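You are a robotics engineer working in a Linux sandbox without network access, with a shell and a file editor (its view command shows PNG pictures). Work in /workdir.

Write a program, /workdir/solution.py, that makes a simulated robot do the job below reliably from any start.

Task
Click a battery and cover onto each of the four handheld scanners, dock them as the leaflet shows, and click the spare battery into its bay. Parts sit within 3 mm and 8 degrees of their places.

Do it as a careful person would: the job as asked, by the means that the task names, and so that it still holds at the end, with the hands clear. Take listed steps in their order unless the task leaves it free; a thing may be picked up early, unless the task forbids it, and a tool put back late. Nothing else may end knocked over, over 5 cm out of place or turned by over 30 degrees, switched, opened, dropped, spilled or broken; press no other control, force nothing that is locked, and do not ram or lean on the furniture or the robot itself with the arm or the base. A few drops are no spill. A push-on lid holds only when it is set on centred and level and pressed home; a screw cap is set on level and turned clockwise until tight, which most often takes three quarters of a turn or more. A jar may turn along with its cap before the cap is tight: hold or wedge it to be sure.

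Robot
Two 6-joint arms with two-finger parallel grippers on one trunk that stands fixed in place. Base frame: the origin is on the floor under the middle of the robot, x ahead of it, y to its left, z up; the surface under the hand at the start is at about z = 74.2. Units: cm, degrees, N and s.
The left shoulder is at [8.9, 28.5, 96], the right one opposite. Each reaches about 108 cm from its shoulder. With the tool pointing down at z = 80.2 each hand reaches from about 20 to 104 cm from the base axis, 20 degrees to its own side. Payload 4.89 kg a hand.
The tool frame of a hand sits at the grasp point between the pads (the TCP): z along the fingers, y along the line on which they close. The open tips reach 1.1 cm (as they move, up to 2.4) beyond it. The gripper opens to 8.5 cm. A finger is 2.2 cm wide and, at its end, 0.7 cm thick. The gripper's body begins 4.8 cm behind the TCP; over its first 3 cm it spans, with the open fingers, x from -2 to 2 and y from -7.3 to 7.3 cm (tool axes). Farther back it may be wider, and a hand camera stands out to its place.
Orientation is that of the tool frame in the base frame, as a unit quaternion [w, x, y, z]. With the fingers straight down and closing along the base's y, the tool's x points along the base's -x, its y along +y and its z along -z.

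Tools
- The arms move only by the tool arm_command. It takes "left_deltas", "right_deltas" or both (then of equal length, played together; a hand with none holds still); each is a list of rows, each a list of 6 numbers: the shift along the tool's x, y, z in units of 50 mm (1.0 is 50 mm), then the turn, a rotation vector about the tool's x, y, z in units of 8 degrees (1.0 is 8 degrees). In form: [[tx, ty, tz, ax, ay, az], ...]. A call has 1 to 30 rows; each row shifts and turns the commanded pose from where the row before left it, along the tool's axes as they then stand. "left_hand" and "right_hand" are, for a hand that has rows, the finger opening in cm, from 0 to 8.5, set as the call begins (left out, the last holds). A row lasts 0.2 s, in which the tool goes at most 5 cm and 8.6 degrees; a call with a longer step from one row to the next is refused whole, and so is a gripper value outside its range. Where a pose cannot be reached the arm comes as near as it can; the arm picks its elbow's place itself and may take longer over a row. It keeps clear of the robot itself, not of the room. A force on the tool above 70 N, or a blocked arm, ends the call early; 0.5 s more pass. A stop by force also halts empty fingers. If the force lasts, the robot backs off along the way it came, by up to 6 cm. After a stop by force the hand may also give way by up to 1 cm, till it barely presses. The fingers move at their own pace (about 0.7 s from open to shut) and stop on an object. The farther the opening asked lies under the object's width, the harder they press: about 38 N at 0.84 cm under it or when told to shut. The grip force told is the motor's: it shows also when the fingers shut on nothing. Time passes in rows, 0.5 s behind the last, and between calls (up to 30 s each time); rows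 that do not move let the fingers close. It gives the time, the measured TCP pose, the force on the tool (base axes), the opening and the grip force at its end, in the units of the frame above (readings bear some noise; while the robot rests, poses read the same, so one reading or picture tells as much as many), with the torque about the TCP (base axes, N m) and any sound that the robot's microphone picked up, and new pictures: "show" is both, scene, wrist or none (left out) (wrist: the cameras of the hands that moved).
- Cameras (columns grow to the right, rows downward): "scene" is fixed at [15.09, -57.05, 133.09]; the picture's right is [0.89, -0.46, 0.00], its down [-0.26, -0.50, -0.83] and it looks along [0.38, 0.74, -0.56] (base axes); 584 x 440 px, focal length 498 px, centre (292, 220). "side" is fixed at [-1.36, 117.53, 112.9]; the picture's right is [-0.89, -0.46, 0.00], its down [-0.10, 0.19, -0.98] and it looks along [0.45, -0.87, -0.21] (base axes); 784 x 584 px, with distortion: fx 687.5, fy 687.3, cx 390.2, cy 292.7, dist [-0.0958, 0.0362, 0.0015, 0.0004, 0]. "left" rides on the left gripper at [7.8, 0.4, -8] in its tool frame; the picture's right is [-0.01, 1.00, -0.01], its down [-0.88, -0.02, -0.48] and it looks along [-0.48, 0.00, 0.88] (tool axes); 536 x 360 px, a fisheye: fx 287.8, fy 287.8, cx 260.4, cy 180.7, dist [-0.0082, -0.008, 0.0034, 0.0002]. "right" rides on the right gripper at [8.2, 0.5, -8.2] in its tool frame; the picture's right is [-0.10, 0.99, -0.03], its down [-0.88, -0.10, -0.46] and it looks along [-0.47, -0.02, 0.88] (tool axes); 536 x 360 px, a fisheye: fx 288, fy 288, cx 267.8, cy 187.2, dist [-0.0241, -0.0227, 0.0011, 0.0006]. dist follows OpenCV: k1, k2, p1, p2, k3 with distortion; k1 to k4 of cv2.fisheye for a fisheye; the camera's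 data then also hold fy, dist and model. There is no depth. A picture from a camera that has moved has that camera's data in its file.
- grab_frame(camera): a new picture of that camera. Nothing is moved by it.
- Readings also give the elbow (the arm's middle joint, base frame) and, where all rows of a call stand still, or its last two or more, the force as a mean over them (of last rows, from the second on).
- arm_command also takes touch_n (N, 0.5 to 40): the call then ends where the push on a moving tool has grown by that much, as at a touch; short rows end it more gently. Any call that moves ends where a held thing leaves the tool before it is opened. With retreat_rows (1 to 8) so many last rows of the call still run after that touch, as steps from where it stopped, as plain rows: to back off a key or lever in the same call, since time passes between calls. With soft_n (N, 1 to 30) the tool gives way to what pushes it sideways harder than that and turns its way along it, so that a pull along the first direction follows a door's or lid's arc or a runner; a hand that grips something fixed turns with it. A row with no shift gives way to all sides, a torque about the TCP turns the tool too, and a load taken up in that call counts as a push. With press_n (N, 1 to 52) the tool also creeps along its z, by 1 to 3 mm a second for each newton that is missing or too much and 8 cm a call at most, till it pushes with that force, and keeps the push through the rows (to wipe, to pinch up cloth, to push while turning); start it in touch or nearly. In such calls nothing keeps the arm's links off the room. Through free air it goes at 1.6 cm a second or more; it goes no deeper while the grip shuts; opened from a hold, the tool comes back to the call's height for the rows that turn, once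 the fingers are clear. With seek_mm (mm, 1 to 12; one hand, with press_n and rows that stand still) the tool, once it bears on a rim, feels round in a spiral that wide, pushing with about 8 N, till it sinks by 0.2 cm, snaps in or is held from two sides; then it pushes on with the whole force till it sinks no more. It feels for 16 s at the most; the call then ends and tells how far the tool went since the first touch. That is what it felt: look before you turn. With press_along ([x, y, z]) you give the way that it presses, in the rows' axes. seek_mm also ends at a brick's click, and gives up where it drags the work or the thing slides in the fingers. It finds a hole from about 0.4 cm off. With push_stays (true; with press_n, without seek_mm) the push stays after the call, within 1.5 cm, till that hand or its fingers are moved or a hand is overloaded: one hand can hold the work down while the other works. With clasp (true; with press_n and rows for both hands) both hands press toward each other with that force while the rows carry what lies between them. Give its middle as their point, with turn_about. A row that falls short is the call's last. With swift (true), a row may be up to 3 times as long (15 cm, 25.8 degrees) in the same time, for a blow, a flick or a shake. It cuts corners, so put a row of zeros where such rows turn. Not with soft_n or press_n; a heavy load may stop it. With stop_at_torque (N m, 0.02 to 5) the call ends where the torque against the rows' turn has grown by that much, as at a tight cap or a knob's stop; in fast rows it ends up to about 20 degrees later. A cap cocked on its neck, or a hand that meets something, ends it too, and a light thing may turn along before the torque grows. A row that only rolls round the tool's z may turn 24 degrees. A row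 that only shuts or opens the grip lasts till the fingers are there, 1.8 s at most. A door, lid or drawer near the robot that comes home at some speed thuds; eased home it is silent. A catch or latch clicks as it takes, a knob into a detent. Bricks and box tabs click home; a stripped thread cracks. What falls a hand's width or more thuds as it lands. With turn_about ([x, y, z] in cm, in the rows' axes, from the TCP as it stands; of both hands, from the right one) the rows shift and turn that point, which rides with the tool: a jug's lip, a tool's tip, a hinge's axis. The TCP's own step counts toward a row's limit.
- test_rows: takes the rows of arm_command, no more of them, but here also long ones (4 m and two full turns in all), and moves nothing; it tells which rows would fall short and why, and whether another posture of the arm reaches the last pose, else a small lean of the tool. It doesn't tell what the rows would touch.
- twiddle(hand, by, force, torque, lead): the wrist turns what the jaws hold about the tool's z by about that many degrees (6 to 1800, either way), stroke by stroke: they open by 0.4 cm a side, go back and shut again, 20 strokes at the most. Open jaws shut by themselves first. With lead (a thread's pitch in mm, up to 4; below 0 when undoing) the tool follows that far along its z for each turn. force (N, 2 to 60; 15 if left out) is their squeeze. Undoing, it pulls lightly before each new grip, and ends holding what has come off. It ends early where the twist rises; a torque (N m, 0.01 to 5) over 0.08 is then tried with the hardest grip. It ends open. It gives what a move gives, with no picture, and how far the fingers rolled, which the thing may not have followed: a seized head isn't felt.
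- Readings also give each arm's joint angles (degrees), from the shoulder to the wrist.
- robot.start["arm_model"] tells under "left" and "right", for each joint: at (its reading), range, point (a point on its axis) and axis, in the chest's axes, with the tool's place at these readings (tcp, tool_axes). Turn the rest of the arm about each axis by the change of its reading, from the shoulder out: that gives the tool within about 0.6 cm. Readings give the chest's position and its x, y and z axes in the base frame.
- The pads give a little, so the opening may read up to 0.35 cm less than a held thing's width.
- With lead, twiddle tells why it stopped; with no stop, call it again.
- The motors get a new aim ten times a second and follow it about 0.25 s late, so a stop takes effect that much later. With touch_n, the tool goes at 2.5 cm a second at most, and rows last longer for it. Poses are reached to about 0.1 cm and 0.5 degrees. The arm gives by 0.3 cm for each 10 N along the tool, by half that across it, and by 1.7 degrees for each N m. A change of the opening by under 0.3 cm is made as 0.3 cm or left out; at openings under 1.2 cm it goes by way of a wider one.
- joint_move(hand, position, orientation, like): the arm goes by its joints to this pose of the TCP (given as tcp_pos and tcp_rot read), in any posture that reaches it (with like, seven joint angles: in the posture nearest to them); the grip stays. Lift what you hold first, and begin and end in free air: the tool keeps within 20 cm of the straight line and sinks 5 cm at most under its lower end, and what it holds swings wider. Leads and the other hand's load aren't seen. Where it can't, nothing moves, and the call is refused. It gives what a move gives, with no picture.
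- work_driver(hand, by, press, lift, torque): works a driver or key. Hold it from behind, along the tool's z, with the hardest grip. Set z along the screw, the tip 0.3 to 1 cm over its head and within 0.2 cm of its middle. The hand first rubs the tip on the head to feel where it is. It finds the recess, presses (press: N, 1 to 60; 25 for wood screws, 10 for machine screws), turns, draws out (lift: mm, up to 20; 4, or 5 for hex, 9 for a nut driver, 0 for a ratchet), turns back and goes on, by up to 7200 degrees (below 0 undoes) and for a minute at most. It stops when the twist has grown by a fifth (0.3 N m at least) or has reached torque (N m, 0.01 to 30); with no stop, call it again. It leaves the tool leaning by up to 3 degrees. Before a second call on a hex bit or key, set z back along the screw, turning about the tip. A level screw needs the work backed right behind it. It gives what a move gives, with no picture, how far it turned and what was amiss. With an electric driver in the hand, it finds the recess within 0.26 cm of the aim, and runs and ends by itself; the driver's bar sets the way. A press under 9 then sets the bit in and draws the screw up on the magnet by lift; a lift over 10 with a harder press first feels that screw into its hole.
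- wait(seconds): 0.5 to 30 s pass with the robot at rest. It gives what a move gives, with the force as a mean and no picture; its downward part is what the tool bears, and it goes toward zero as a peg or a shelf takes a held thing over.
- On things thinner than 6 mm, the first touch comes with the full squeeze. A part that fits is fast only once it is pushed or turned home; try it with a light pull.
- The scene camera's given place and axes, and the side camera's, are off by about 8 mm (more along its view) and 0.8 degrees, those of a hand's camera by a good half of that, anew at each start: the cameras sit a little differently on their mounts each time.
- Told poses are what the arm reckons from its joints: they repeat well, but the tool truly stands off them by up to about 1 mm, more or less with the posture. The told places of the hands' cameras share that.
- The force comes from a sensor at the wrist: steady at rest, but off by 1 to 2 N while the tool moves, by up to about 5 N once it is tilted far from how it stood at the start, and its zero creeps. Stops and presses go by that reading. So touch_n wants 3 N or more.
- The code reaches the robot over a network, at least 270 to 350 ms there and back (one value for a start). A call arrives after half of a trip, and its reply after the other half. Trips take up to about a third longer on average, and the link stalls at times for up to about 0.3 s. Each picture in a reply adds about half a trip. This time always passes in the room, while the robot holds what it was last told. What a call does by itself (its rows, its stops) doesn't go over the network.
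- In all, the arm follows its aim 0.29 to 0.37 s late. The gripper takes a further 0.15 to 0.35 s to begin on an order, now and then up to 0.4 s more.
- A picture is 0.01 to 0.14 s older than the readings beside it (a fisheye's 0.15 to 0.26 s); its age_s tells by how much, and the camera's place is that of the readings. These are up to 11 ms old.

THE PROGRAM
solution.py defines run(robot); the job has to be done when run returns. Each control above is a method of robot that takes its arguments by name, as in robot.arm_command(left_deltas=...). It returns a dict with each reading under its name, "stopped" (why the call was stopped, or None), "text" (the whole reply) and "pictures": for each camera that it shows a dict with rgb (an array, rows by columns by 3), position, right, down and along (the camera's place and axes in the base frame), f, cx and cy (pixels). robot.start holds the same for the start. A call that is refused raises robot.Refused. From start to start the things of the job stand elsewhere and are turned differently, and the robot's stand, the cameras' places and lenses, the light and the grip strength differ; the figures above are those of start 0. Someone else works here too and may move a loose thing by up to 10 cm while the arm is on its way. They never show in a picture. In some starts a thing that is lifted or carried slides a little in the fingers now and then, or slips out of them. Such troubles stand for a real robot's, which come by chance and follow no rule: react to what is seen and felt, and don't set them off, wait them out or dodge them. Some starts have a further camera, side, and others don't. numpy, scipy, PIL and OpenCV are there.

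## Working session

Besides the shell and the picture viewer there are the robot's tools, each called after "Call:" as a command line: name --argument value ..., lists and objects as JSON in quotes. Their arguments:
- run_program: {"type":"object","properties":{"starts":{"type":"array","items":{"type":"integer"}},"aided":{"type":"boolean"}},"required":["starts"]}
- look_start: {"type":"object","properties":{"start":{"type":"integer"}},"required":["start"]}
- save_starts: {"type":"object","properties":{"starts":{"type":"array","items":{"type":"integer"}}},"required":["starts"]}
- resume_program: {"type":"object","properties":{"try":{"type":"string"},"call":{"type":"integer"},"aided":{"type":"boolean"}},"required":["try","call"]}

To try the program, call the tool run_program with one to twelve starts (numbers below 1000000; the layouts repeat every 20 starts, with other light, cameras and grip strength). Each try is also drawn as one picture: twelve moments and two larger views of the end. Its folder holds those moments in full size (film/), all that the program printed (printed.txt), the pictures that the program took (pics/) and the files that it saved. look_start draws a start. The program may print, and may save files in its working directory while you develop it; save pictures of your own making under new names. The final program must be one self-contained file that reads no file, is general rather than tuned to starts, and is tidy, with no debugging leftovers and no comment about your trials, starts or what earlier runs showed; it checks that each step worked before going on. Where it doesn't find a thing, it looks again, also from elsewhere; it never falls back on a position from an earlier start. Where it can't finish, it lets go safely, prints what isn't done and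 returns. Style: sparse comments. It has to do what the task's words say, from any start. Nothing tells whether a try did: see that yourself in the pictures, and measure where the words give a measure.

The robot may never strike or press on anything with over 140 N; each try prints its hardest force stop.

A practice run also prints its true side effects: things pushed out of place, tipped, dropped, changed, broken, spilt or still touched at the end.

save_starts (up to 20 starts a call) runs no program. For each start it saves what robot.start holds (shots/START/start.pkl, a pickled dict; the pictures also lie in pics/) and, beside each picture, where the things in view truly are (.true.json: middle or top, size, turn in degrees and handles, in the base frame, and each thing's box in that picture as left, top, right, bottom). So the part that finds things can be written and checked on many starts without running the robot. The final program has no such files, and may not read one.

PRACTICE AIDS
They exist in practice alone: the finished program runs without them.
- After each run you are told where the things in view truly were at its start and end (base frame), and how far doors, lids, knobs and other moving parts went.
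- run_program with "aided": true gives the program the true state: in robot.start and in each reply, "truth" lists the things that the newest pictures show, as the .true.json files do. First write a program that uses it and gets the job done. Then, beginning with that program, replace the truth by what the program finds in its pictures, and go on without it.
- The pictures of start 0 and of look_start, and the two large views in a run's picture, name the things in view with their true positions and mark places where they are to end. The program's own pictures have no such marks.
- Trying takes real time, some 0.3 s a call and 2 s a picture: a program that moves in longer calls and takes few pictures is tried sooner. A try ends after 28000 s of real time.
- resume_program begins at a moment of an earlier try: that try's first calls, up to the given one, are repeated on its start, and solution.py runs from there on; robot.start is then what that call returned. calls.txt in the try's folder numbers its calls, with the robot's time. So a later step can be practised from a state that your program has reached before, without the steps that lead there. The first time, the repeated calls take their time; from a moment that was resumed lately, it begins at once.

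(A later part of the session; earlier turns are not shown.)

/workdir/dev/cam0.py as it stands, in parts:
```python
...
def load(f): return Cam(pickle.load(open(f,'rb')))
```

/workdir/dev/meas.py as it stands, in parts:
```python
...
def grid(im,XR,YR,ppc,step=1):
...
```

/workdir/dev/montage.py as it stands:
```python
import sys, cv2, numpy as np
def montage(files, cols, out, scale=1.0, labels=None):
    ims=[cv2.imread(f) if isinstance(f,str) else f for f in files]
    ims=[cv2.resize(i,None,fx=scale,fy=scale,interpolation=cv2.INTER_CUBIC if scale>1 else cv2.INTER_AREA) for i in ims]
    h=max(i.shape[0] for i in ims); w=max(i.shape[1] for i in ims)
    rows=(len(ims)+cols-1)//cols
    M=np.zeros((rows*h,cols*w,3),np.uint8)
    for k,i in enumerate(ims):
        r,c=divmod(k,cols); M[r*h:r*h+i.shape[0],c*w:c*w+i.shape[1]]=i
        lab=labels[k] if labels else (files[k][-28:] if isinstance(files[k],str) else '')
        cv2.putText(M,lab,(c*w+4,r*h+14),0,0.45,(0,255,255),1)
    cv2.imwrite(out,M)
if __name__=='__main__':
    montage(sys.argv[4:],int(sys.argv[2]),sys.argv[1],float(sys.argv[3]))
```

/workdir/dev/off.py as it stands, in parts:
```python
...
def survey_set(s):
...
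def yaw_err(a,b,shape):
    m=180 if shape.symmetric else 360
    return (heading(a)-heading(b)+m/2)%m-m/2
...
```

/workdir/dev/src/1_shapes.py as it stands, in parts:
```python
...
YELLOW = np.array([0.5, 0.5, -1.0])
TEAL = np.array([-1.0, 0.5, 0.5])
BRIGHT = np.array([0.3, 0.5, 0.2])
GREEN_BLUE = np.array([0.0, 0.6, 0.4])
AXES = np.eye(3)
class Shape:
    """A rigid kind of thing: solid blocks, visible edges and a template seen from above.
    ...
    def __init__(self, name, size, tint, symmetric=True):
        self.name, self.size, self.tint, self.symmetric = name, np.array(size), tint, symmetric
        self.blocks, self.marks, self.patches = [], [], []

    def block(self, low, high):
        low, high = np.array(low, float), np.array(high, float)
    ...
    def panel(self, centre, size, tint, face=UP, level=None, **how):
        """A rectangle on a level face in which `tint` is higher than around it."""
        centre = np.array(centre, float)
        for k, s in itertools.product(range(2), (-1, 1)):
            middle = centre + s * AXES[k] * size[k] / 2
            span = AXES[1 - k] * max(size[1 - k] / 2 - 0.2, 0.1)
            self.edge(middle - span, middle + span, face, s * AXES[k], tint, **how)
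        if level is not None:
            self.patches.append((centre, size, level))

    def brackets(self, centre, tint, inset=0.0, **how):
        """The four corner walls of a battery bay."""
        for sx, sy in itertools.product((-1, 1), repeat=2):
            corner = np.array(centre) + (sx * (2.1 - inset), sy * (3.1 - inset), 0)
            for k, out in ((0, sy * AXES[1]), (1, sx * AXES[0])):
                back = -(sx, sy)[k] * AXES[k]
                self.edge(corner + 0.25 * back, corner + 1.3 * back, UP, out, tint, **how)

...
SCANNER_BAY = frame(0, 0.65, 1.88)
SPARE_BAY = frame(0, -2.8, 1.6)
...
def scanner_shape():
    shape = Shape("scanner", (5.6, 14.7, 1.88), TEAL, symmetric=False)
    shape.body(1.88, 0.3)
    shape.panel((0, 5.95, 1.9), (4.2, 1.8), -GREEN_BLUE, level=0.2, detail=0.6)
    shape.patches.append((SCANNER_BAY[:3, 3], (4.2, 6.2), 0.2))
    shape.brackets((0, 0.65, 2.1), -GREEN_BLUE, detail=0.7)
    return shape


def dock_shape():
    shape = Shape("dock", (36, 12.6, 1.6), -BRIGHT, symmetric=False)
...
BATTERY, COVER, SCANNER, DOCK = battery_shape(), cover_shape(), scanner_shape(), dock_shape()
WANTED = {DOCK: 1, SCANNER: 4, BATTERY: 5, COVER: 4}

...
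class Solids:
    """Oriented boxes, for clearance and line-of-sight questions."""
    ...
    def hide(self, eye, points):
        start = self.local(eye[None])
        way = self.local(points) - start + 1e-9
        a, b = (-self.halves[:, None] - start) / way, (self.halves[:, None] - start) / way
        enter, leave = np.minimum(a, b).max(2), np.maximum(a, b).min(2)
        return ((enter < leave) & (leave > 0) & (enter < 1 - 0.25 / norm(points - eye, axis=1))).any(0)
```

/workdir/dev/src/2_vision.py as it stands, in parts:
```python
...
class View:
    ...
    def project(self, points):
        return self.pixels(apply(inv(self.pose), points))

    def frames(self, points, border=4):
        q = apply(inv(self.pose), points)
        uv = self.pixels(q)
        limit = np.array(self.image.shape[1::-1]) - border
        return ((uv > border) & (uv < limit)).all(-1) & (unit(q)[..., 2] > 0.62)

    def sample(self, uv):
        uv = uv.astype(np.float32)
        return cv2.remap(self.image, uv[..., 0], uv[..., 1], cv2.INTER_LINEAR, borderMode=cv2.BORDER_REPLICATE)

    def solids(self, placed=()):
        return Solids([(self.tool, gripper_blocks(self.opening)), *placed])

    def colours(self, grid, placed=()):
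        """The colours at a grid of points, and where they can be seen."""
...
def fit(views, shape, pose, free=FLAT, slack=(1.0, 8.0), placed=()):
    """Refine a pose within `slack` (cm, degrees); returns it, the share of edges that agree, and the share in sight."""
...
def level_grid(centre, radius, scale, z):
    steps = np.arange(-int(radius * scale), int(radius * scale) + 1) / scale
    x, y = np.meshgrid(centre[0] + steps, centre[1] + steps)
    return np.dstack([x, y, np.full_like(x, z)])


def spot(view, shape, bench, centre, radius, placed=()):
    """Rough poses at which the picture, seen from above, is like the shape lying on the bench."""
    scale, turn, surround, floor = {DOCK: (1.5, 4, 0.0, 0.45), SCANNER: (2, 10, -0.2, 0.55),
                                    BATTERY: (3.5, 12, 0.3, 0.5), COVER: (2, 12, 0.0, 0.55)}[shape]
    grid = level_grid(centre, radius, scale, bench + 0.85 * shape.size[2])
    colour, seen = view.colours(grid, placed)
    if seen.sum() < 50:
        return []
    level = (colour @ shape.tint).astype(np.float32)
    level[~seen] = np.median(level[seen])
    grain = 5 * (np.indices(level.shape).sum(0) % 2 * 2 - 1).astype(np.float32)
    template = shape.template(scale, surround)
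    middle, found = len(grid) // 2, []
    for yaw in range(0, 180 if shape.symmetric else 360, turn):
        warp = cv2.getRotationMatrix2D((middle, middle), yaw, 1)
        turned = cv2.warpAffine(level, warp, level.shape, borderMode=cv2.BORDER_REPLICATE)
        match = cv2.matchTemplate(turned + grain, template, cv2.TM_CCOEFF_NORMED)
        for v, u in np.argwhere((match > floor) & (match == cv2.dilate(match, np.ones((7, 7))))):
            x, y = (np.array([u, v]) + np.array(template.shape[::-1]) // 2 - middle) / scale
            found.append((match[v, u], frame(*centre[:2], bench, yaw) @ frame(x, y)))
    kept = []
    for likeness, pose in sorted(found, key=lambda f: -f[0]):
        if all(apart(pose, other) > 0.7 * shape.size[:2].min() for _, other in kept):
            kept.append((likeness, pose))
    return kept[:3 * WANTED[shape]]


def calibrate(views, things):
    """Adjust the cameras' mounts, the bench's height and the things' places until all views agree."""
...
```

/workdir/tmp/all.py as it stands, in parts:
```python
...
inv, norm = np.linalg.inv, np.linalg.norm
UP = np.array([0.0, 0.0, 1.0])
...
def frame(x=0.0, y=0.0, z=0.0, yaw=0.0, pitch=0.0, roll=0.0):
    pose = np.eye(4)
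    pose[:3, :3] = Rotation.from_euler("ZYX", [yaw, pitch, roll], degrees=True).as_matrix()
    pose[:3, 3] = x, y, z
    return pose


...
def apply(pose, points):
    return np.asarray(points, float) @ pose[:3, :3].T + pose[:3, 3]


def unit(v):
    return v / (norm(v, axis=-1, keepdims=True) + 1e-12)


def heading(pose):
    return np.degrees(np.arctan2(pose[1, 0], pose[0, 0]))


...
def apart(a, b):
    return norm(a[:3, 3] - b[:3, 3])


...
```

View /workdir/tmp/m1.png

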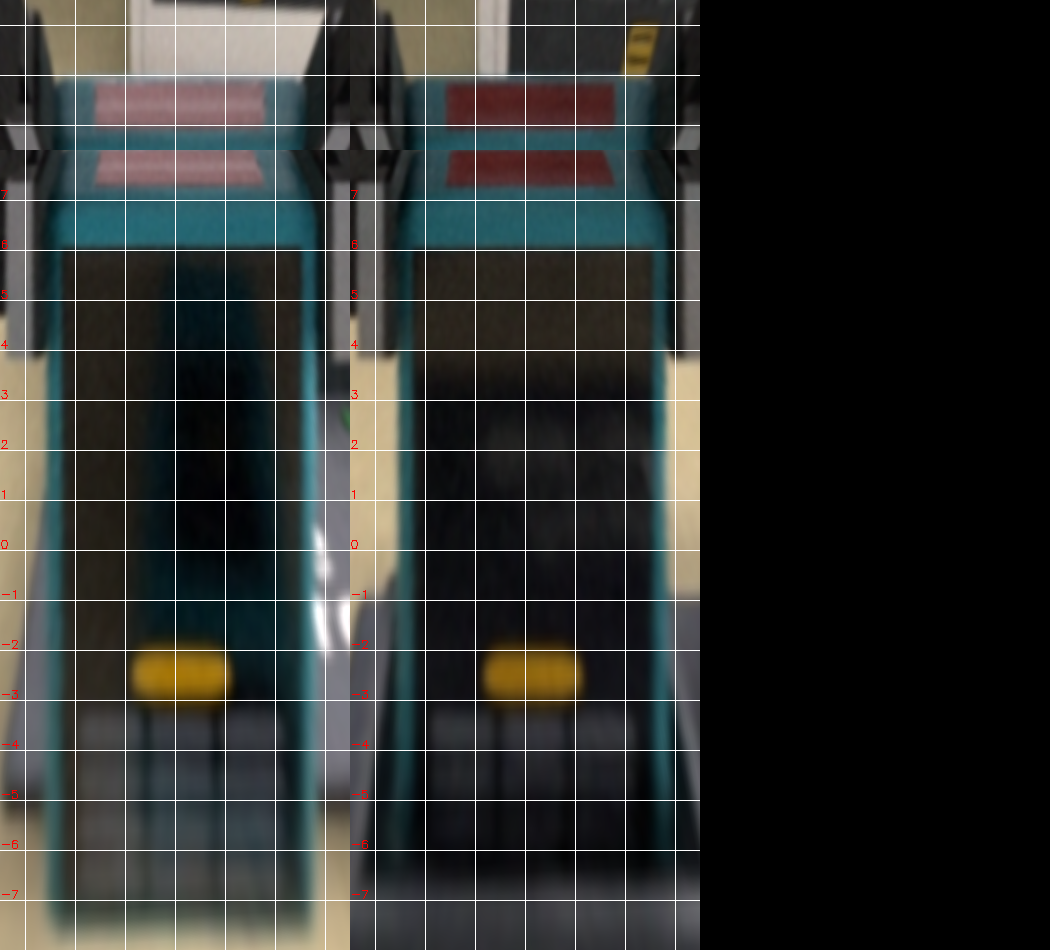

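```bash
cd /workdir/dev && python3 - <<'E'
s=open('src/1_shapes.py').read()
s=s.replace('''        self.blocks, self.marks, self.patches = [], [], []

''','''        self.kind, self.blocks, self.marks, self.patches = self, [], [], []

    def carrying(self, part, seat):
        """This shape with a part in its bay (an offset without a turn)."""
        both = Shape(self.name, self.size, self.tint, self.symmetric)
        both.kind, shift = self, seat[:3, 3]
        both.blocks = self.blocks + [(centre + shift, half) for centre, half in part.blocks]
        centre, half = both.blocks[-1]
        both.marks = [m for m in self.marks if (abs(m[:3] - centre) > half).any()]
        both.marks += [[*(m[:3] + shift), *m[3:]] for m in part.marks]
        return both

''',1)
s=s.replace('''        """A rectangle on a level face in which `tint` is higher than around it."""
        centre = np.array(centre, float)
        for k, s in itertools.product(range(2), (-1, 1)):
            middle = centre + s * AXES[k] * size[k] / 2
            span = AXES[1 - k] * max(size[1 - k] / 2 - 0.2, 0.1)
            self.edge(middle - span, middle + span, face, s * AXES[k], tint, **how)
''','''        """A rectangle on a face in which `tint` is higher than around it."""
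        centre, sides = np.array(centre, float), AXES[face == 0]
        for k, s in itertools.product(range(2), (-1, 1)):
            middle = centre + s * sides[k] * size[k] / 2
            span = sides[1 - k] * max(size[1 - k] / 2 - 0.2, 0.1)
            self.edge(middle - span, middle + span, face, s * sides[k], tint, **how)
''')
s=s.replace('''    shape.brackets((0, 0.65, 2.1), -GREEN_BLUE, detail=0.7)
''','''    shape.brackets((0, 0.65, 2.1), -GREEN_BLUE, detail=0.7)
    shape.panel((0, 7.38, 0.95), (3.6, 1.0), -TEAL, face=AXES[1], detail=0.5)
    shape.panel((0, -2.2, 0), (2.1, 1.1), YELLOW, face=-UP, detail=1.1, weight=2.0)
    shape.edge((-2.3, 6.5, 0), (2.3, 6.5, 0), -UP, AXES[1], -TEAL, detail=0.8)
''')
s=s.replace('''WANTED = {''','''LOADED, COVERED = SCANNER.carrying(BATTERY, SCANNER_BAY), SCANNER.carrying(COVER, SCANNER_BAY)
STOCKED = DOCK.carrying(BATTERY, SPARE_BAY)
WANTED = {''')
s=s.replace('''        a, b = (-self.halves[:, None] - start) / way, (self.halves[:, None] - start) / way
''','''        half = self.halves[:, None] - 0.06
        a, b = (-half - start) / way, (half - start) / way
''')
open('src/1_shapes.py','w').write(s)
s=open('src/2_vision.py').read()
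s=s.replace('''def spot(view, shape, bench, centre, radius, placed=()):''','''def spot(view, shape, bench, centre, radius):''').replace("colour, seen = view.colours(grid, placed)\n    if seen","colour, seen = view.colours(grid)\n    if seen").replace("    return kept[:3 * WANTED[shape]]","    return kept").replace("COVER: (2, 12, 0.0, 0.55)","COVER: (2, 12, 0.0, 0.45)").replace("DOCK: (1.5, 4, 0.0, 0.45)","DOCK: (1.5, 4, 0.0, 0.35)")
open('src/2_vision.py','w').write(s)
E
cat > src/3_scene.py <<'E'


# ---------------------------------------------------------------- the bench and what is on it

BENCH_GUESS = 74.2
LEAFLET_WIDTH = 42.0


class Thing:
    def __init__(self, shape, pose):
        self.shape, self.pose = shape, pose
        self.pocket = None
        self.held = False
        self.lost = False


def against_bench(colour, bench_colour):
    """Brightness, blueness and redness of colours, relative to the bench's own."""
    red, green, blue = np.moveaxis(np.log(colour / bench_colour + 0.08), -1, 0)
    return colour @ BRIGHT / (bench_colour @ BRIGHT), blue - (red + green) / 2, red - green


class Ground:
    """A map of the bench top: where it is bare, and what else stands on it."""

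    SCALE, RADIUS = 2, 64

    def __init__(self, views, scene):
        self.z = scene.bench
        self.grid = level_grid(scene.dock.pose[:2, 3], self.RADIUS, self.SCALE, self.z)
        placed = scene.placed()
        gap = Solids(placed).distance(self.grid.reshape(-1, 3) + 0.5 * UP).reshape(self.grid.shape[:2])
        near_dock = (abs(apply(inv(scene.dock.pose), self.grid))[..., :2] < (28, 12)).all(-1)
        bare, known, low = (np.zeros(gap.shape, bool) for _ in range(3))
        for view in views:
            colour, seen = view.colours(self.grid, placed)
            if (seen & near_dock).sum() < 200:
                continue
            reference = np.median(colour[seen & near_dock], 0)
            bright, blue, red = against_bench(cv2.GaussianBlur(colour, (0, 0), 0.8), reference)
            bare |= seen & (np.hypot(blue, red) < 0.07) & (bright > 0.35)
            known |= seen
            steep = unit(view.pose[:3, 3] - self.grid)[..., 2] > 0.8
            low |= view.colours(self.grid)[1] & steep & (against_bench(colour, reference)[2] > 0.4)
        self.bare = self.opened(bare, 1.0)
        self.front = self.front_edge()
        depth = apply(inv(self.front), self.grid)[..., 1]
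        self.leaflet = self.find_leaflet(np.where(self.bare, 1, -1) * known)
        local = apply(inv(self.leaflet), self.grid)
        leaflet = (abs(local[..., 0]) < LEAFLET_WIDTH / 2 + 1) & (local[..., 1] > -1)
        foreign = ~self.bare & (gap > np.where(known, 0.8, 3.0)) & (depth > 1) & ~leaflet
        tall, low = self.opened(foreign, 3.6), low & (gap > 0.4) & (depth > 0) & ~leaflet
        self.clutter = [(self.distance_to(tall), 8.5), (self.distance_to(low), 1.3)]
        self.room = self.distance_to(tall | low | leaflet | (depth < 0))
        self.fixtures = [
            (self.leaflet @ frame(roll=-30), [(np.array([0, 1, 15.0]), np.array([21.5, 1, 15.3]))]),
            (self.leaflet, [(np.array([0, 15, z / 2]), np.array([21.5, 15 - 0.6 * z, z / 2])) for z in (7, 14, 21)]),
            (self.front, [(np.array([0, np.percentile(depth[self.bare], 99.8) + 12, 0]), np.array([200, 10, 200]))])]

    def opened(self, mask, width):
        size = int(width * self.SCALE) // 2 * 2 + 1
        disc = cv2.getStructuringElement(cv2.MORPH_ELLIPSE, (size, size))
        return cv2.morphologyEx(mask.astype(np.uint8), cv2.MORPH_OPEN, disc) > 0

    def distance_to(self, mask):
        outside, inside = (cv2.distanceTransform(m.astype(np.uint8), cv2.DIST_L2, 5) for m in (~mask, mask))
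        return np.clip(outside - inside, -100, 100) / self.SCALE - 0.5 / self.SCALE

    def at(self, layer, points):
        index = np.rint((np.asarray(points)[..., :2] - self.grid[0, 0, :2]) * self.SCALE).astype(int)
        index = np.clip(index, 0, len(self.grid) - 1)
        return layer[index[..., 1], index[..., 0]]

    def front_edge(self):
        """A frame on the bench's near edge, with y pointing across the bench."""
        points = self.grid[self.opened(self.bare, 2.5)]
        best = []
        for yaw in np.arange(-130, -49.0):
            local = apply(frame(yaw=-yaw), points)
            edge = np.percentile(local[:, 1], 0.2)
            spread = np.unique(np.rint(local[abs(local[:, 1] - edge) < 0.8, 0]))
            best.append((len(spread), yaw, edge))
        _, yaw, edge = max(best)
        return frame(z=self.z, yaw=yaw) @ frame(y=edge - 0.5)

    def find_leaflet(self, evidence):
        """The leaflet's foot: a wide patch that is not bench, with bench before and beside it."""
        s, middle, best = self.SCALE, len(self.grid) // 2, []
        template = np.ones((11 * s + 1, int((LEAFLET_WIDTH + 6) * s) + 1), np.float32)
        template[3 * s:, 3 * s:-3 * s] = -0.6
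        for yaw in heading(self.front) + np.arange(-30, 31, 1.5):
            warp = cv2.getRotationMatrix2D((middle, middle), yaw, 1)
            turned = cv2.warpAffine(evidence.astype(np.float32), warp, evidence.shape)
            _, merit, _, (u, v) = cv2.minMaxLoc(cv2.matchTemplate(turned, template, cv2.TM_CCORR))
            best.append((merit, yaw, (u + template.shape[1] // 2 - middle) / s, (v - 0.5 - middle) / s + 3))
        _, yaw, x, y = max(best)
        return frame(*self.grid[middle, middle], yaw) @ frame(x, y)

    def distance(self, points):
        heights = points[:, 2] - self.z
        return np.min([np.maximum(self.at(layer, points), heights - top) for layer, top in self.clutter], 0)


class Scene:
    def __init__(self):
        self.things, self.ground = [], None

    @property
    def dock(self):
        return self.all(DOCK)[0]

    @property
    def bench(self):
        return self.dock.pose[2, 3] if self.all(DOCK) else BENCH_GUESS

    def all(self, kind):
        return [t for t in self.things if t.shape.kind is kind]

    def placed(self, *without):
        return [(t.pose, t.shape.blocks) for t in self.things if not t.lost and t not in without]

    def blockers(self, thing=None):
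        """All that may stand between a camera and a thing, the thing's own attachments included."""
        own = [(thing.pose, thing.shape.blocks[1:])] if thing and not thing.lost else []
        return self.placed(thing) + own + (self.ground.fixtures[:2] if self.ground else [])

    def has_room(self, shape, pose, *without):
        inner = apply(pose, [(x, y, 0.5) for x in (-0.3, 0, 0.3) for y in (-0.3, 0, 0.3)] * shape.size)
        if self.ground and self.ground.at(self.ground.room, pose[:3, 3]) < -1.5 - 2 * (shape is COVER):
            return False
        others = self.placed(*without)
        return not others or Solids(others).distance(inner).min() > 0

    def stands_out(self, view, pose):
        """Whether this is a dark thing with bench round it, and no print or shadow."""
        free = self.ground.grid[::4, ::4][self.ground.bare[::4, ::4]]
        free = free[view.frames(free)]
        free = free[~view.solids(self.blockers()).hide(view.pose[:3, 3], free)]
        if len(free) < 20:
            return False
        reference = np.median(view.sample(view.project(free)[None])[0], 0)
        angles = np.linspace(0, 2 * np.pi, 32, endpoint=False)
        ring = np.column_stack([np.cos(angles), np.sin(angles), 0 * angles])
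        ring /= abs(ring).max(1, keepdims=True)
        points = np.stack([ring * (1.6, 2.6, 0) + 1.7 * UP, ring * (3.9, 4.9, 0) + 0.8 * UP])
        bright, blue, red = against_bench(view.sample(view.project(apply(pose, points))), reference)
        benchlike = (np.hypot(blue[1], red[1]) < 0.11) & (bright[1] > 0.4)
        return benchlike.mean() > 0.25 and np.percentile(bright[0], 80) < 0.7 * np.median(bright[1][benchlike])

    def search(self, views, shape, centre=None, radius=48, thing=None):
        """Poses, best first, at which the views show a shape where no other thing is known to be."""
        found = []
        for view in views:
            middle = view.pose[:2, 3] if centre is None else centre
            for likeness, rough in spot(view, shape.kind, self.bench, middle, radius):
                if not self.has_room(shape, rough, thing):
                    continue
                for yaw in (0,) if shape.symmetric else (0, 180):
                    turned = rough @ frame(yaw=yaw)
                    placed = self.placed(thing) + [(turned, shape.blocks[1:])]
                    placed += self.ground.fixtures[:2] if self.ground else []
                    pose, support, shown = fit([view], shape, turned, placed=placed)
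                    if support > 0.55 and shown > 0.55 and (shape is not COVER or self.stands_out(view, pose)):
                        found.append((likeness * support * shown ** 0.5, pose))
        return sorted(found, key=lambda f: -f[0])

    def discover(self, views, shape):
        for merit, pose in self.search(views, shape):
            if len(self.all(shape)) < WANTED[shape] and self.has_room(shape, pose):
                self.things.append(Thing(shape, pose))
E
cat > t8.py <<'E'
from off import *
ims=[]
for s in map(int,sys.argv[2:]):
    V,T,bench,H=survey_set(s); t0=time.time()
    sv=[V[n] for n in ('l0','l1','r0','r1')]; cv=[V[h+str(i)] for h in 'lr' for i in (3,4,5,6)]
    sc=Scene()
    for shape in (DOCK,SCANNER,BATTERY): sc.discover(sv,shape)
    calibrate(sv+cv,sc.things)
    sc.ground=Ground(sv,sc)
    c=sc.search(sv,COVER); tc=[p for sh,p in T if sh is COVER]
    good=[max([m for m,p in c if apart(p,q)<1],default=0) for q in tc]; bad=[(m,*p[:2,3]) for m,p in c if min(apart(p,q) for q in tc)>2.5]
    sc.discover(sv,COVER)
    sc.ground=g=Ground(sv,sc)
    err=[min([(apart(t.pose,p),abs(yaw_err(t.pose,p,sh))) for t in sc.all(sh)],default=(99,99)) for sh,p in T]
    print(s,'t',round(time.time()-t0,1),'n',len(sc.things),'maxerr',np.max(err,0),'covers',np.array(good),'bad',np.array(bad[:1]).ravel())
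    im=np.full(g.bare.shape+(3,),60,np.uint8); im[g.bare]=(150,190,200); im[g.clutter[0][0]<0]=(120,0,0); im[g.clutter[1][0]<0]=(0,0,255)
    px=lambda P:np.rint((P[:,:2]-g.grid[0,0,:2])*2*16).astype(np.int32)
    for t in sc.things:
        w,l=t.shape.size[:2]/2; cv2.polylines(im,[px(apply(t.pose,[(w,l,0),(w,-l,0),(-w,-l,0),(-w,l,0)]))],True,(0,255,0),1,8,4)
    cv2.polylines(im,[px(apply(g.leaflet,[(-21,15,0),(-21,0,0),(21,0,0),(21,15,0)]))],False,(255,0,255),1,8,4)
    d=g.fixtures[2][1][0][0][1]-10
    cv2.polylines(im,[px(apply(g.front,[(-150,0,0),(150,0,0),(150,d,0),(-150,d,0)]))],True,(0,255,255),1,8,4)
    ims.append(im.transpose(1,0,2)[::-1,::-1][20:215].copy())
pickle.dump(ims,open('../tmp/'+sys.argv[1],'wb'))
E
cat > r8.sh <<'E'
export OMP_NUM_THREADS=1 OPENBLAS_NUM_THREADS=1; python3 t8.py a $(seq 100 109) > ../tmp/o1 2>&1 & python3 t8.py b $(seq 110 119) > ../tmp/o2 2>&1; wait; cat ../tmp/o1 ../tmp/o2
python3 -c "
import pickle;from montage import montage
montage(pickle.load(open('../tmp/a','rb'))+pickle.load(open('../tmp/b','rb')),5,'../tmp/m1.png',1.5,[str(i) for i in range(100,120)])"
E
bash r8.sh
```

```text
100 t 6.5 n 13 maxerr [18.76 32.  ] covers [0.   0.88 0.64 0.67] bad []
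101 t 6.5 n 14 maxerr [0.21 0.56] covers [0.57 0.88 0.89 0.91] bad [  0.47  75.34 -46.52]
102 t 7.5 n 14 maxerr [0.18 0.52] covers [0.89 0.89 0.84 0.66] bad []
103 t 6.8 n 14 maxerr [0.19 0.56] covers [0.92 0.62 0.59 0.81] bad [  0.36  90.19 -31.58]
104 t 7.4 n 14 maxerr [10.18 59.27] covers [0.8  0.92 0.   0.78] bad [  0.46  74.08 -57.1 ]
105 t 7.8 n 14 maxerr [12.48 35.22] covers [0.89 0.87 0.91 0.  ] bad [  0.42  52.97 -62.32]
106 t 6.8 n 14 maxerr [0.22 0.27] covers [0.81 0.57 0.64 0.64] bad [  0.33  41.33 -38.59]
107 t 6.4 n 14 maxerr [0.14 0.58] covers [0.83 0.88 0.8  0.74] bad [  0.37  83.02 -36.67]
108 t 6.4 n 14 maxerr [0.51 2.01] covers [0.43 0.43 0.8  0.78] bad [  0.38  81.71 -18.62]
109 t 6.6 n 14 maxerr [ 9.19 70.82] covers [0.46 0.   0.56 0.88] bad [  0.35  81.97 -17.71]
110 t 6.2 n 14 maxerr [0.14 0.5 ] covers [0.63 0.47 0.82 0.95] bad []
111 t 7.1 n 14 maxerr [17.22  5.86] covers [0.   0.91 0.52 0.59] bad [  0.4   79.72 -40.3 ]
112 t 6.8 n 14 maxerr [ 9.64 38.67] covers [0.39 0.   0.93 0.8 ] bad [  0.39  69.49 -33.33]
113 t 6.6 n 14 maxerr [ 8.67 18.99] covers [0.   0.89 0.92 0.63] bad [  0.42  76.4  -16.11]
114 t 6.5 n 14 maxerr [0.17 0.77] covers [0.54 0.85 0.46 0.52] bad [  0.44  56.41 -49.25]
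115 t 7.6 n 14 maxerr [ 0.69 14.08] covers [0.85 0.88 0.89 0.51] bad [  0.43  84.51 -18.28]
116 t 7.2 n 14 maxerr [ 1.34 88.35] covers [0.   0.9  0.86 0.84] bad [  0.44  69.58 -24.85]
117 t 6.8 n 14 maxerr [0.28 0.8 ] covers [0.87 0.88 0.82 0.53] bad [  0.35  94.82 -29.89]
118 t 6.3 n 14 maxerr [ 1.34 88.97] covers [0.82 0.54 0.89 0.  ] bad [  0.42  82.67 -25.21]
119 t 6.5 n 14 maxerr [0.14 0.46] covers [0.95 0.85 0.83 0.66] bad [  0.38  76.71 -13.85]
```

View /workdir/tmp/m1.png

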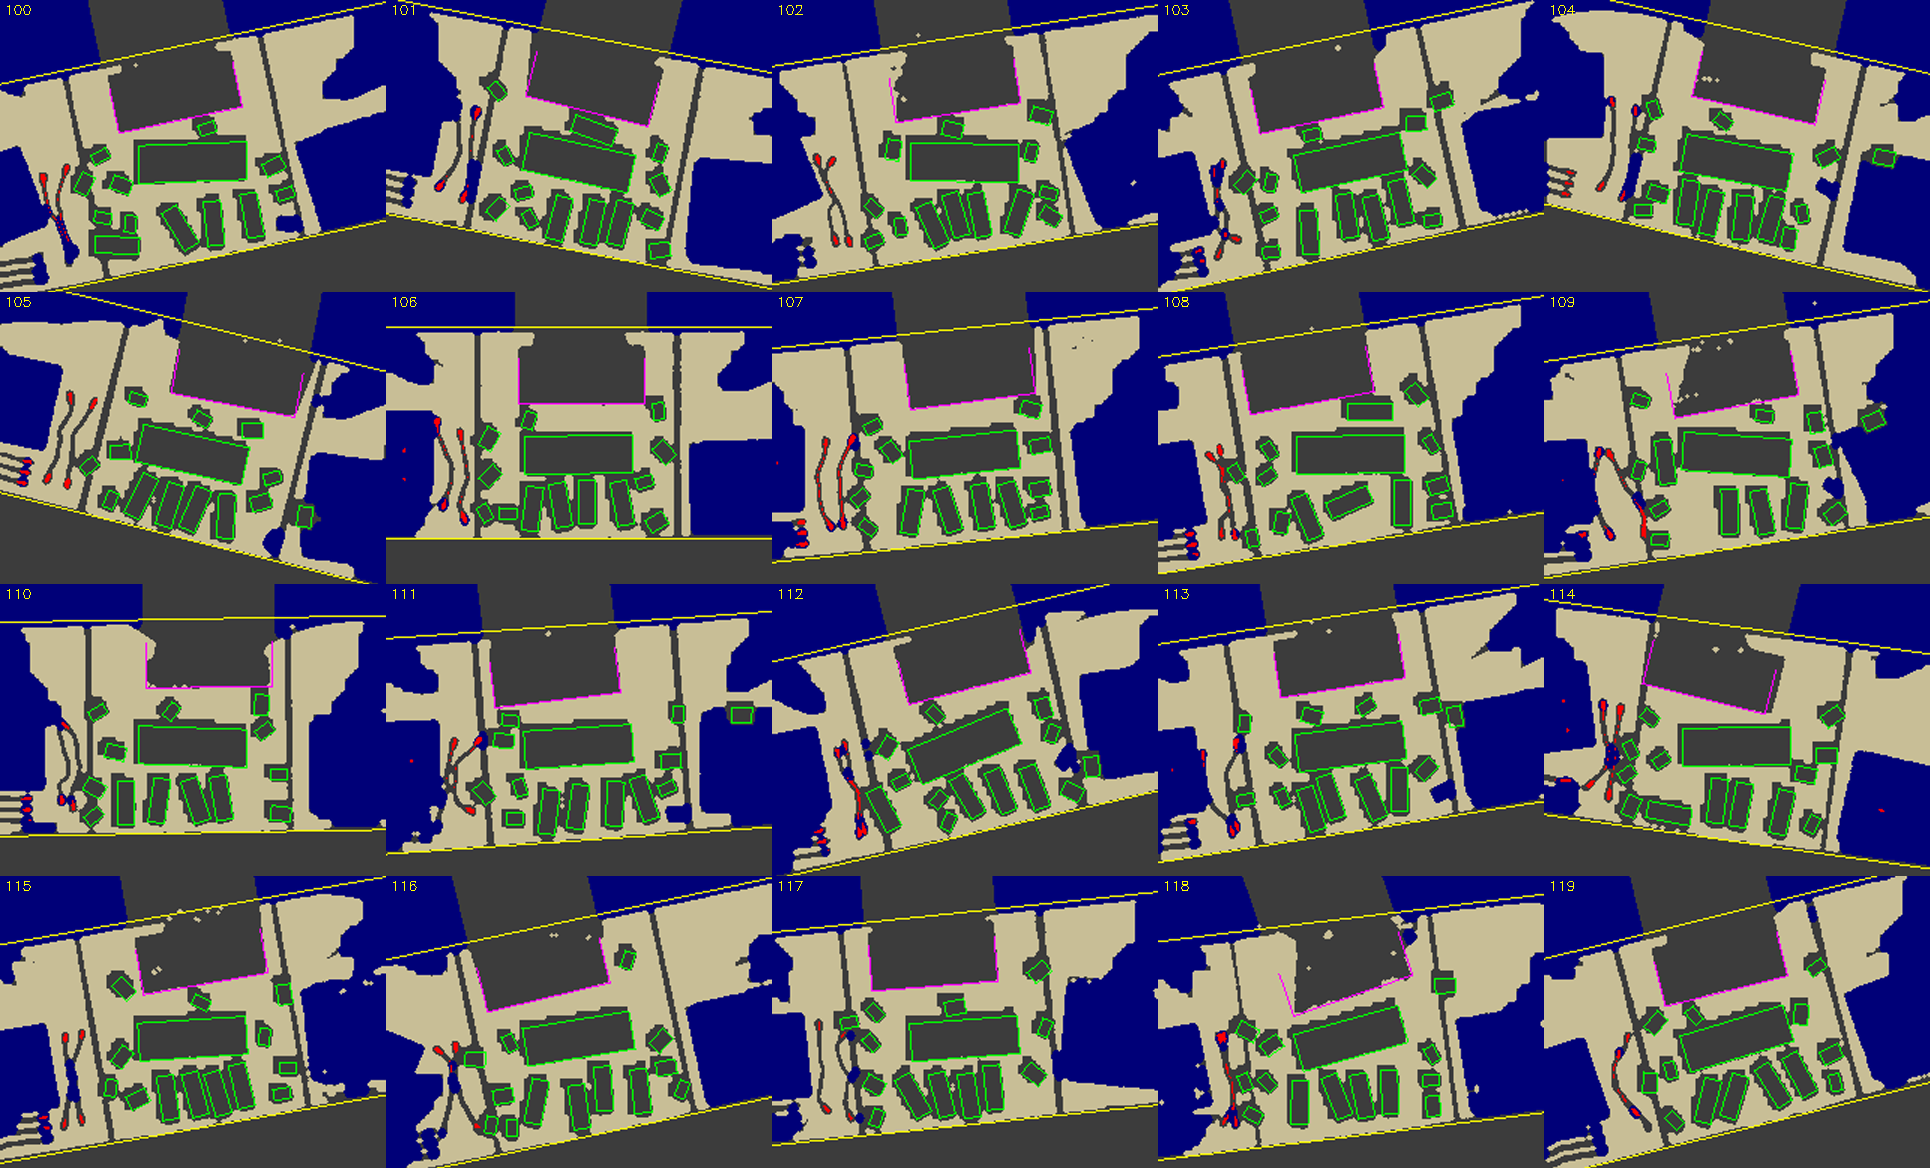

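```bash
cd /workdir/dev; wc -l src/*; cat src/0_head.py src/1_shapes.py
```

```text
   54 src/0_head.py
  173 src/1_shapes.py
  231 src/2_vision.py
  170 src/3_scene.py
  628 total
"""Fit a battery and a cover to four scanners, dock them, and stow the spare battery.

Units are cm and degrees; poses are 4 x 4 matrices in the robot's base frame.
"""
import itertools

import cv2
import numpy as np
from scipy.spatial.transform import Rotation

inv, norm = np.linalg.inv, np.linalg.norm
UP = np.array([0.0, 0.0, 1.0])


class Trouble(Exception):
    """A step did not work out; the job looks again and takes it up anew."""


def frame(x=0.0, y=0.0, z=0.0, yaw=0.0, pitch=0.0, roll=0.0):
    pose = np.eye(4)
    pose[:3, :3] = Rotation.from_euler("ZYX", [yaw, pitch, roll], degrees=True).as_matrix()
    pose[:3, 3] = x, y, z
    return pose


def twist(step):
    """Pose of a shift (cm) and a rotation vector (rad)."""
    pose = np.eye(4)
    pose[:3, :3] = cv2.Rodrigues(np.array(step[3:6], float))[0]
    pose[:3, 3] = step[:3]
    return pose


def apply(pose, points):
    return np.asarray(points, float) @ pose[:3, :3].T + pose[:3, 3]


def unit(v):
    return v / (norm(v, axis=-1, keepdims=True) + 1e-12)


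def heading(pose):
    return np.degrees(np.arctan2(pose[1, 0], pose[0, 0]))


def turn_between(a, b):
    return np.degrees(cv2.Rodrigues(a[:3, :3].T @ b[:3, :3])[0].ravel())


def apart(a, b):
    return norm(a[:3, 3] - b[:3, 3])


DOWN = frame(pitch=180)


# ---------------------------------------------------------------- what the things look like

YELLOW = np.array([0.5, 0.5, -1.0])
TEAL = np.array([-1.0, 0.5, 0.5])
BRIGHT = np.array([0.3, 0.5, 0.2])
GREEN_BLUE = np.array([0.0, 0.6, 0.4])
AXES = np.eye(3)


class Shape:
    """A rigid kind of thing: solid blocks, visible edges and a template seen from above.

    Its frame lies in the middle of the underside, with z up and y along its length.
    """

    def __init__(self, name, size, tint, symmetric=True):
        self.name, self.size, self.tint, self.symmetric = name, np.array(size), tint, symmetric
        self.kind, self.blocks, self.marks, self.patches = self, [], [], []

    def carrying(self, part, seat):
        """This shape with a part in its bay (an offset without a turn)."""
        both = Shape(self.name, self.size, self.tint, self.symmetric)
        both.kind, shift = self, seat[:3, 3]
        both.blocks = self.blocks + [(centre + shift, half) for centre, half in part.blocks]
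        centre, half = both.blocks[-1]
        both.marks = [m for m in self.marks if (abs(m[:3] - centre) > half).any()]
        both.marks += [[*(m[:3] + shift), *m[3:]] for m in part.marks]
        return both

    def block(self, low, high):
        low, high = np.array(low, float), np.array(high, float)
        self.blocks.append(((low + high) / 2, (high - low) / 2))

    def edge(self, a, b, face, out, tint, weight=1.0, detail=9.0, radius=None, line=False):
        """An edge across which `tint` falls toward `out`; with a radius, only on the outline."""
        a, b = np.array(a, float), np.array(b, float)
        count = int(np.clip(norm(b - a) / 0.45, 2, 18))
        for t in (np.arange(count) + 0.5) / count:
            self.marks.append([*(a + (b - a) * t), *unit(b - a), *face, *out, *tint,
                               weight, detail, -1 if radius is None else radius, line])

    def body(self, height, radius, weight=1.0):
        half = np.array([self.size[0], self.size[1], height]) / 2
        self.block(half * (-1, -1, 0), half * (1, 1, 2))
        for k, s, t in itertools.product(range(3), (-1, 1), (-1, 1)):
            face, out = s * AXES[k - 1], t * AXES[k - 2]
            middle = half[2] * UP + (face + out) * (half - radius)
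            span = AXES[k] * (half[k] - radius - 0.15)
            shaded = min(face[2], out[2]) < 0 or k == 2
            self.edge(middle - span, middle + span, face, out, self.tint,
                      weight * (0.25 if shaded else 1.0), radius=radius)

    def panel(self, centre, size, tint, face=UP, level=None, **how):
        """A rectangle on a face in which `tint` is higher than around it."""
        centre, sides = np.array(centre, float), AXES[face == 0]
        for k, s in itertools.product(range(2), (-1, 1)):
            middle = centre + s * sides[k] * size[k] / 2
            span = sides[1 - k] * max(size[1 - k] / 2 - 0.2, 0.1)
            self.edge(middle - span, middle + span, face, s * sides[k], tint, **how)
        if level is not None:
            self.patches.append((centre, size, level))

    def brackets(self, centre, tint, inset=0.0, **how):
        """The four corner walls of a battery bay."""
        for sx, sy in itertools.product((-1, 1), repeat=2):
            corner = np.array(centre) + (sx * (2.1 - inset), sy * (3.1 - inset), 0)
            for k, out in ((0, sy * AXES[1]), (1, sx * AXES[0])):
                back = -(sx, sy)[k] * AXES[k]
                self.edge(corner + 0.25 * back, corner + 1.3 * back, UP, out, tint, **how)

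    def template(self, scale, surround):
        margin = 0.9
        xs, ys = (np.arange(-n, n + 1) / scale for n in ((self.size[:2] / 2 + margin) * scale).astype(int))
        image = np.full((len(ys), len(xs)), surround, np.float32)
        for centre, size, level in [((0, 0), self.size, 1.0)] + self.patches:
            inside = [np.clip((size[k] / 2 - abs(v - centre[k])) * scale + 0.5, 0, 1)
                      for k, v in enumerate((xs, ys))]
            image += np.outer(inside[1], inside[0]) * (level - image)
        return image


SCANNER_BAY = frame(0, 0.65, 1.88)
SPARE_BAY = frame(0, -2.8, 1.6)
POCKETS = [frame(x, 3.4, 1.6) for x in (-13.2, -4.4, 4.4, 13.2)]


def battery_shape():
    shape = Shape("battery", (3.6, 5.6, 1.3), YELLOW)
    shape.body(1.3, 0.05, weight=0.6)
    for y in (-1.8, 0, 1.8):
        shape.panel((0, y, 1.32), (2.8, 0.6), -BRIGHT, level=0.0, detail=0.6)
    return shape


def cover_shape():
    shape = Shape("cover", (4.7, 6.7, 1.7), -BRIGHT)
    shape.body(1.7, 0.05)
    for y in (-1.2, -0.6, 0, 0.6, 1.2):
        shape.edge((-1.3, y, 1.7), (1.3, y, 1.7), UP, AXES[1], -4 * BRIGHT, detail=0.25, line=True)
    return shape


def scanner_shape():
    shape = Shape("scanner", (5.6, 14.7, 1.88), TEAL, symmetric=False)
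    shape.body(1.88, 0.3)
    shape.panel((0, 5.95, 1.9), (4.2, 1.8), -GREEN_BLUE, level=0.2, detail=0.6)
    shape.patches.append((SCANNER_BAY[:3, 3], (4.2, 6.2), 0.2))
    shape.brackets((0, 0.65, 2.1), -GREEN_BLUE, detail=0.7)
    shape.panel((0, 7.38, 0.95), (3.6, 1.0), -TEAL, face=AXES[1], detail=0.5)
    shape.panel((0, -2.2, 0), (2.1, 1.1), YELLOW, face=-UP, detail=1.1, weight=2.0)
    shape.edge((-2.3, 6.5, 0), (2.3, 6.5, 0), -UP, AXES[1], -TEAL, detail=0.8)
    return shape


def dock_shape():
    shape = Shape("dock", (36, 12.6, 1.6), -BRIGHT, symmetric=False)
    shape.body(1.6, 0.5)
    shape.brackets((0, -2.8, 1.85), 2 * YELLOW, inset=0.15, line=True, weight=2.0)
    for pocket in POCKETS:
        x, y, z = pocket[:3, 3]
        shape.block((x - 3.6, y - 1.7, z), (x + 3.6, y + 1.7, 4.2))
        shape.panel((x, y, 4.2), (6.9, 3.1), 3 * BRIGHT, line=True, detail=0.45)
        shape.patches.append(((x, y), (6.4, 2.6), 1.3))
    shape.patches += [((-6, -3.2), (5.6, 2.3), 0.6), ((10, -3.2), (9.3, 2.3), 0.6)]
    return shape


BATTERY, COVER, SCANNER, DOCK = battery_shape(), cover_shape(), scanner_shape(), dock_shape()
LOADED, COVERED = SCANNER.carrying(BATTERY, SCANNER_BAY), SCANNER.carrying(COVER, SCANNER_BAY)
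STOCKED = DOCK.carrying(BATTERY, SPARE_BAY)
WANTED = {DOCK: 1, SCANNER: 4, BATTERY: 5, COVER: 4}


def tip_depth(opening):
    """How far the fingertips reach beyond the TCP."""
    return np.sqrt(33.05 - (opening / 2 - 0.55) ** 2) - 3.3


def gripper_blocks(opening):
    tip, inner = tip_depth(opening), opening / 2
    hand = Shape("gripper", (0, 0, 0), None)
    for s in (-1, 1):
        for half, y0, y1, z0, z1 in ((1.15, 0, 1.0, 1.6, 0), (1.15, 0, 1.7, 3.8, 1.6),
                                     (2.0, -0.3, 2.6, 5.2, 3.8), (2.0, -1.2, 4.4, 7.2, 5.2)):
            ys = sorted((s * (inner + y0), s * (inner + y1)))
            hand.block((-half, ys[0], tip - z0), (half, ys[1], tip - z1))
    hand.block((-3.8, -7.3, -16), (3.8, 7.3, -5.6))
    return hand.blocks


class Solids:
    """Oriented boxes, for clearance and line-of-sight questions."""

    def __init__(self, placed):
        boxes = [(pose[:3, :3], apply(pose, centre), half) for pose, blocks in placed for centre, half in blocks]
        self.axes, self.centres, self.halves = (np.array(column) for column in zip(*boxes))

    def local(self, points):
        return (points[None] - self.centres[:, None]) @ self.axes

    def distance(self, points):
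        q = abs(self.local(points)) - self.halves[:, None]
        return (norm(np.maximum(q, 0), axis=2) + np.minimum(q.max(2), 0)).min(0)

    def hide(self, eye, points):
        start = self.local(eye[None])
        way = self.local(points) - start + 1e-9
        half = self.halves[:, None] - 0.06
        a, b = (-half - start) / way, (half - start) / way
        enter, leave = np.minimum(a, b).max(2), np.maximum(a, b).min(2)
        return ((enter < leave) & (leave > 0) & (enter < 1 - 0.25 / norm(points - eye, axis=1))).any(0)
```

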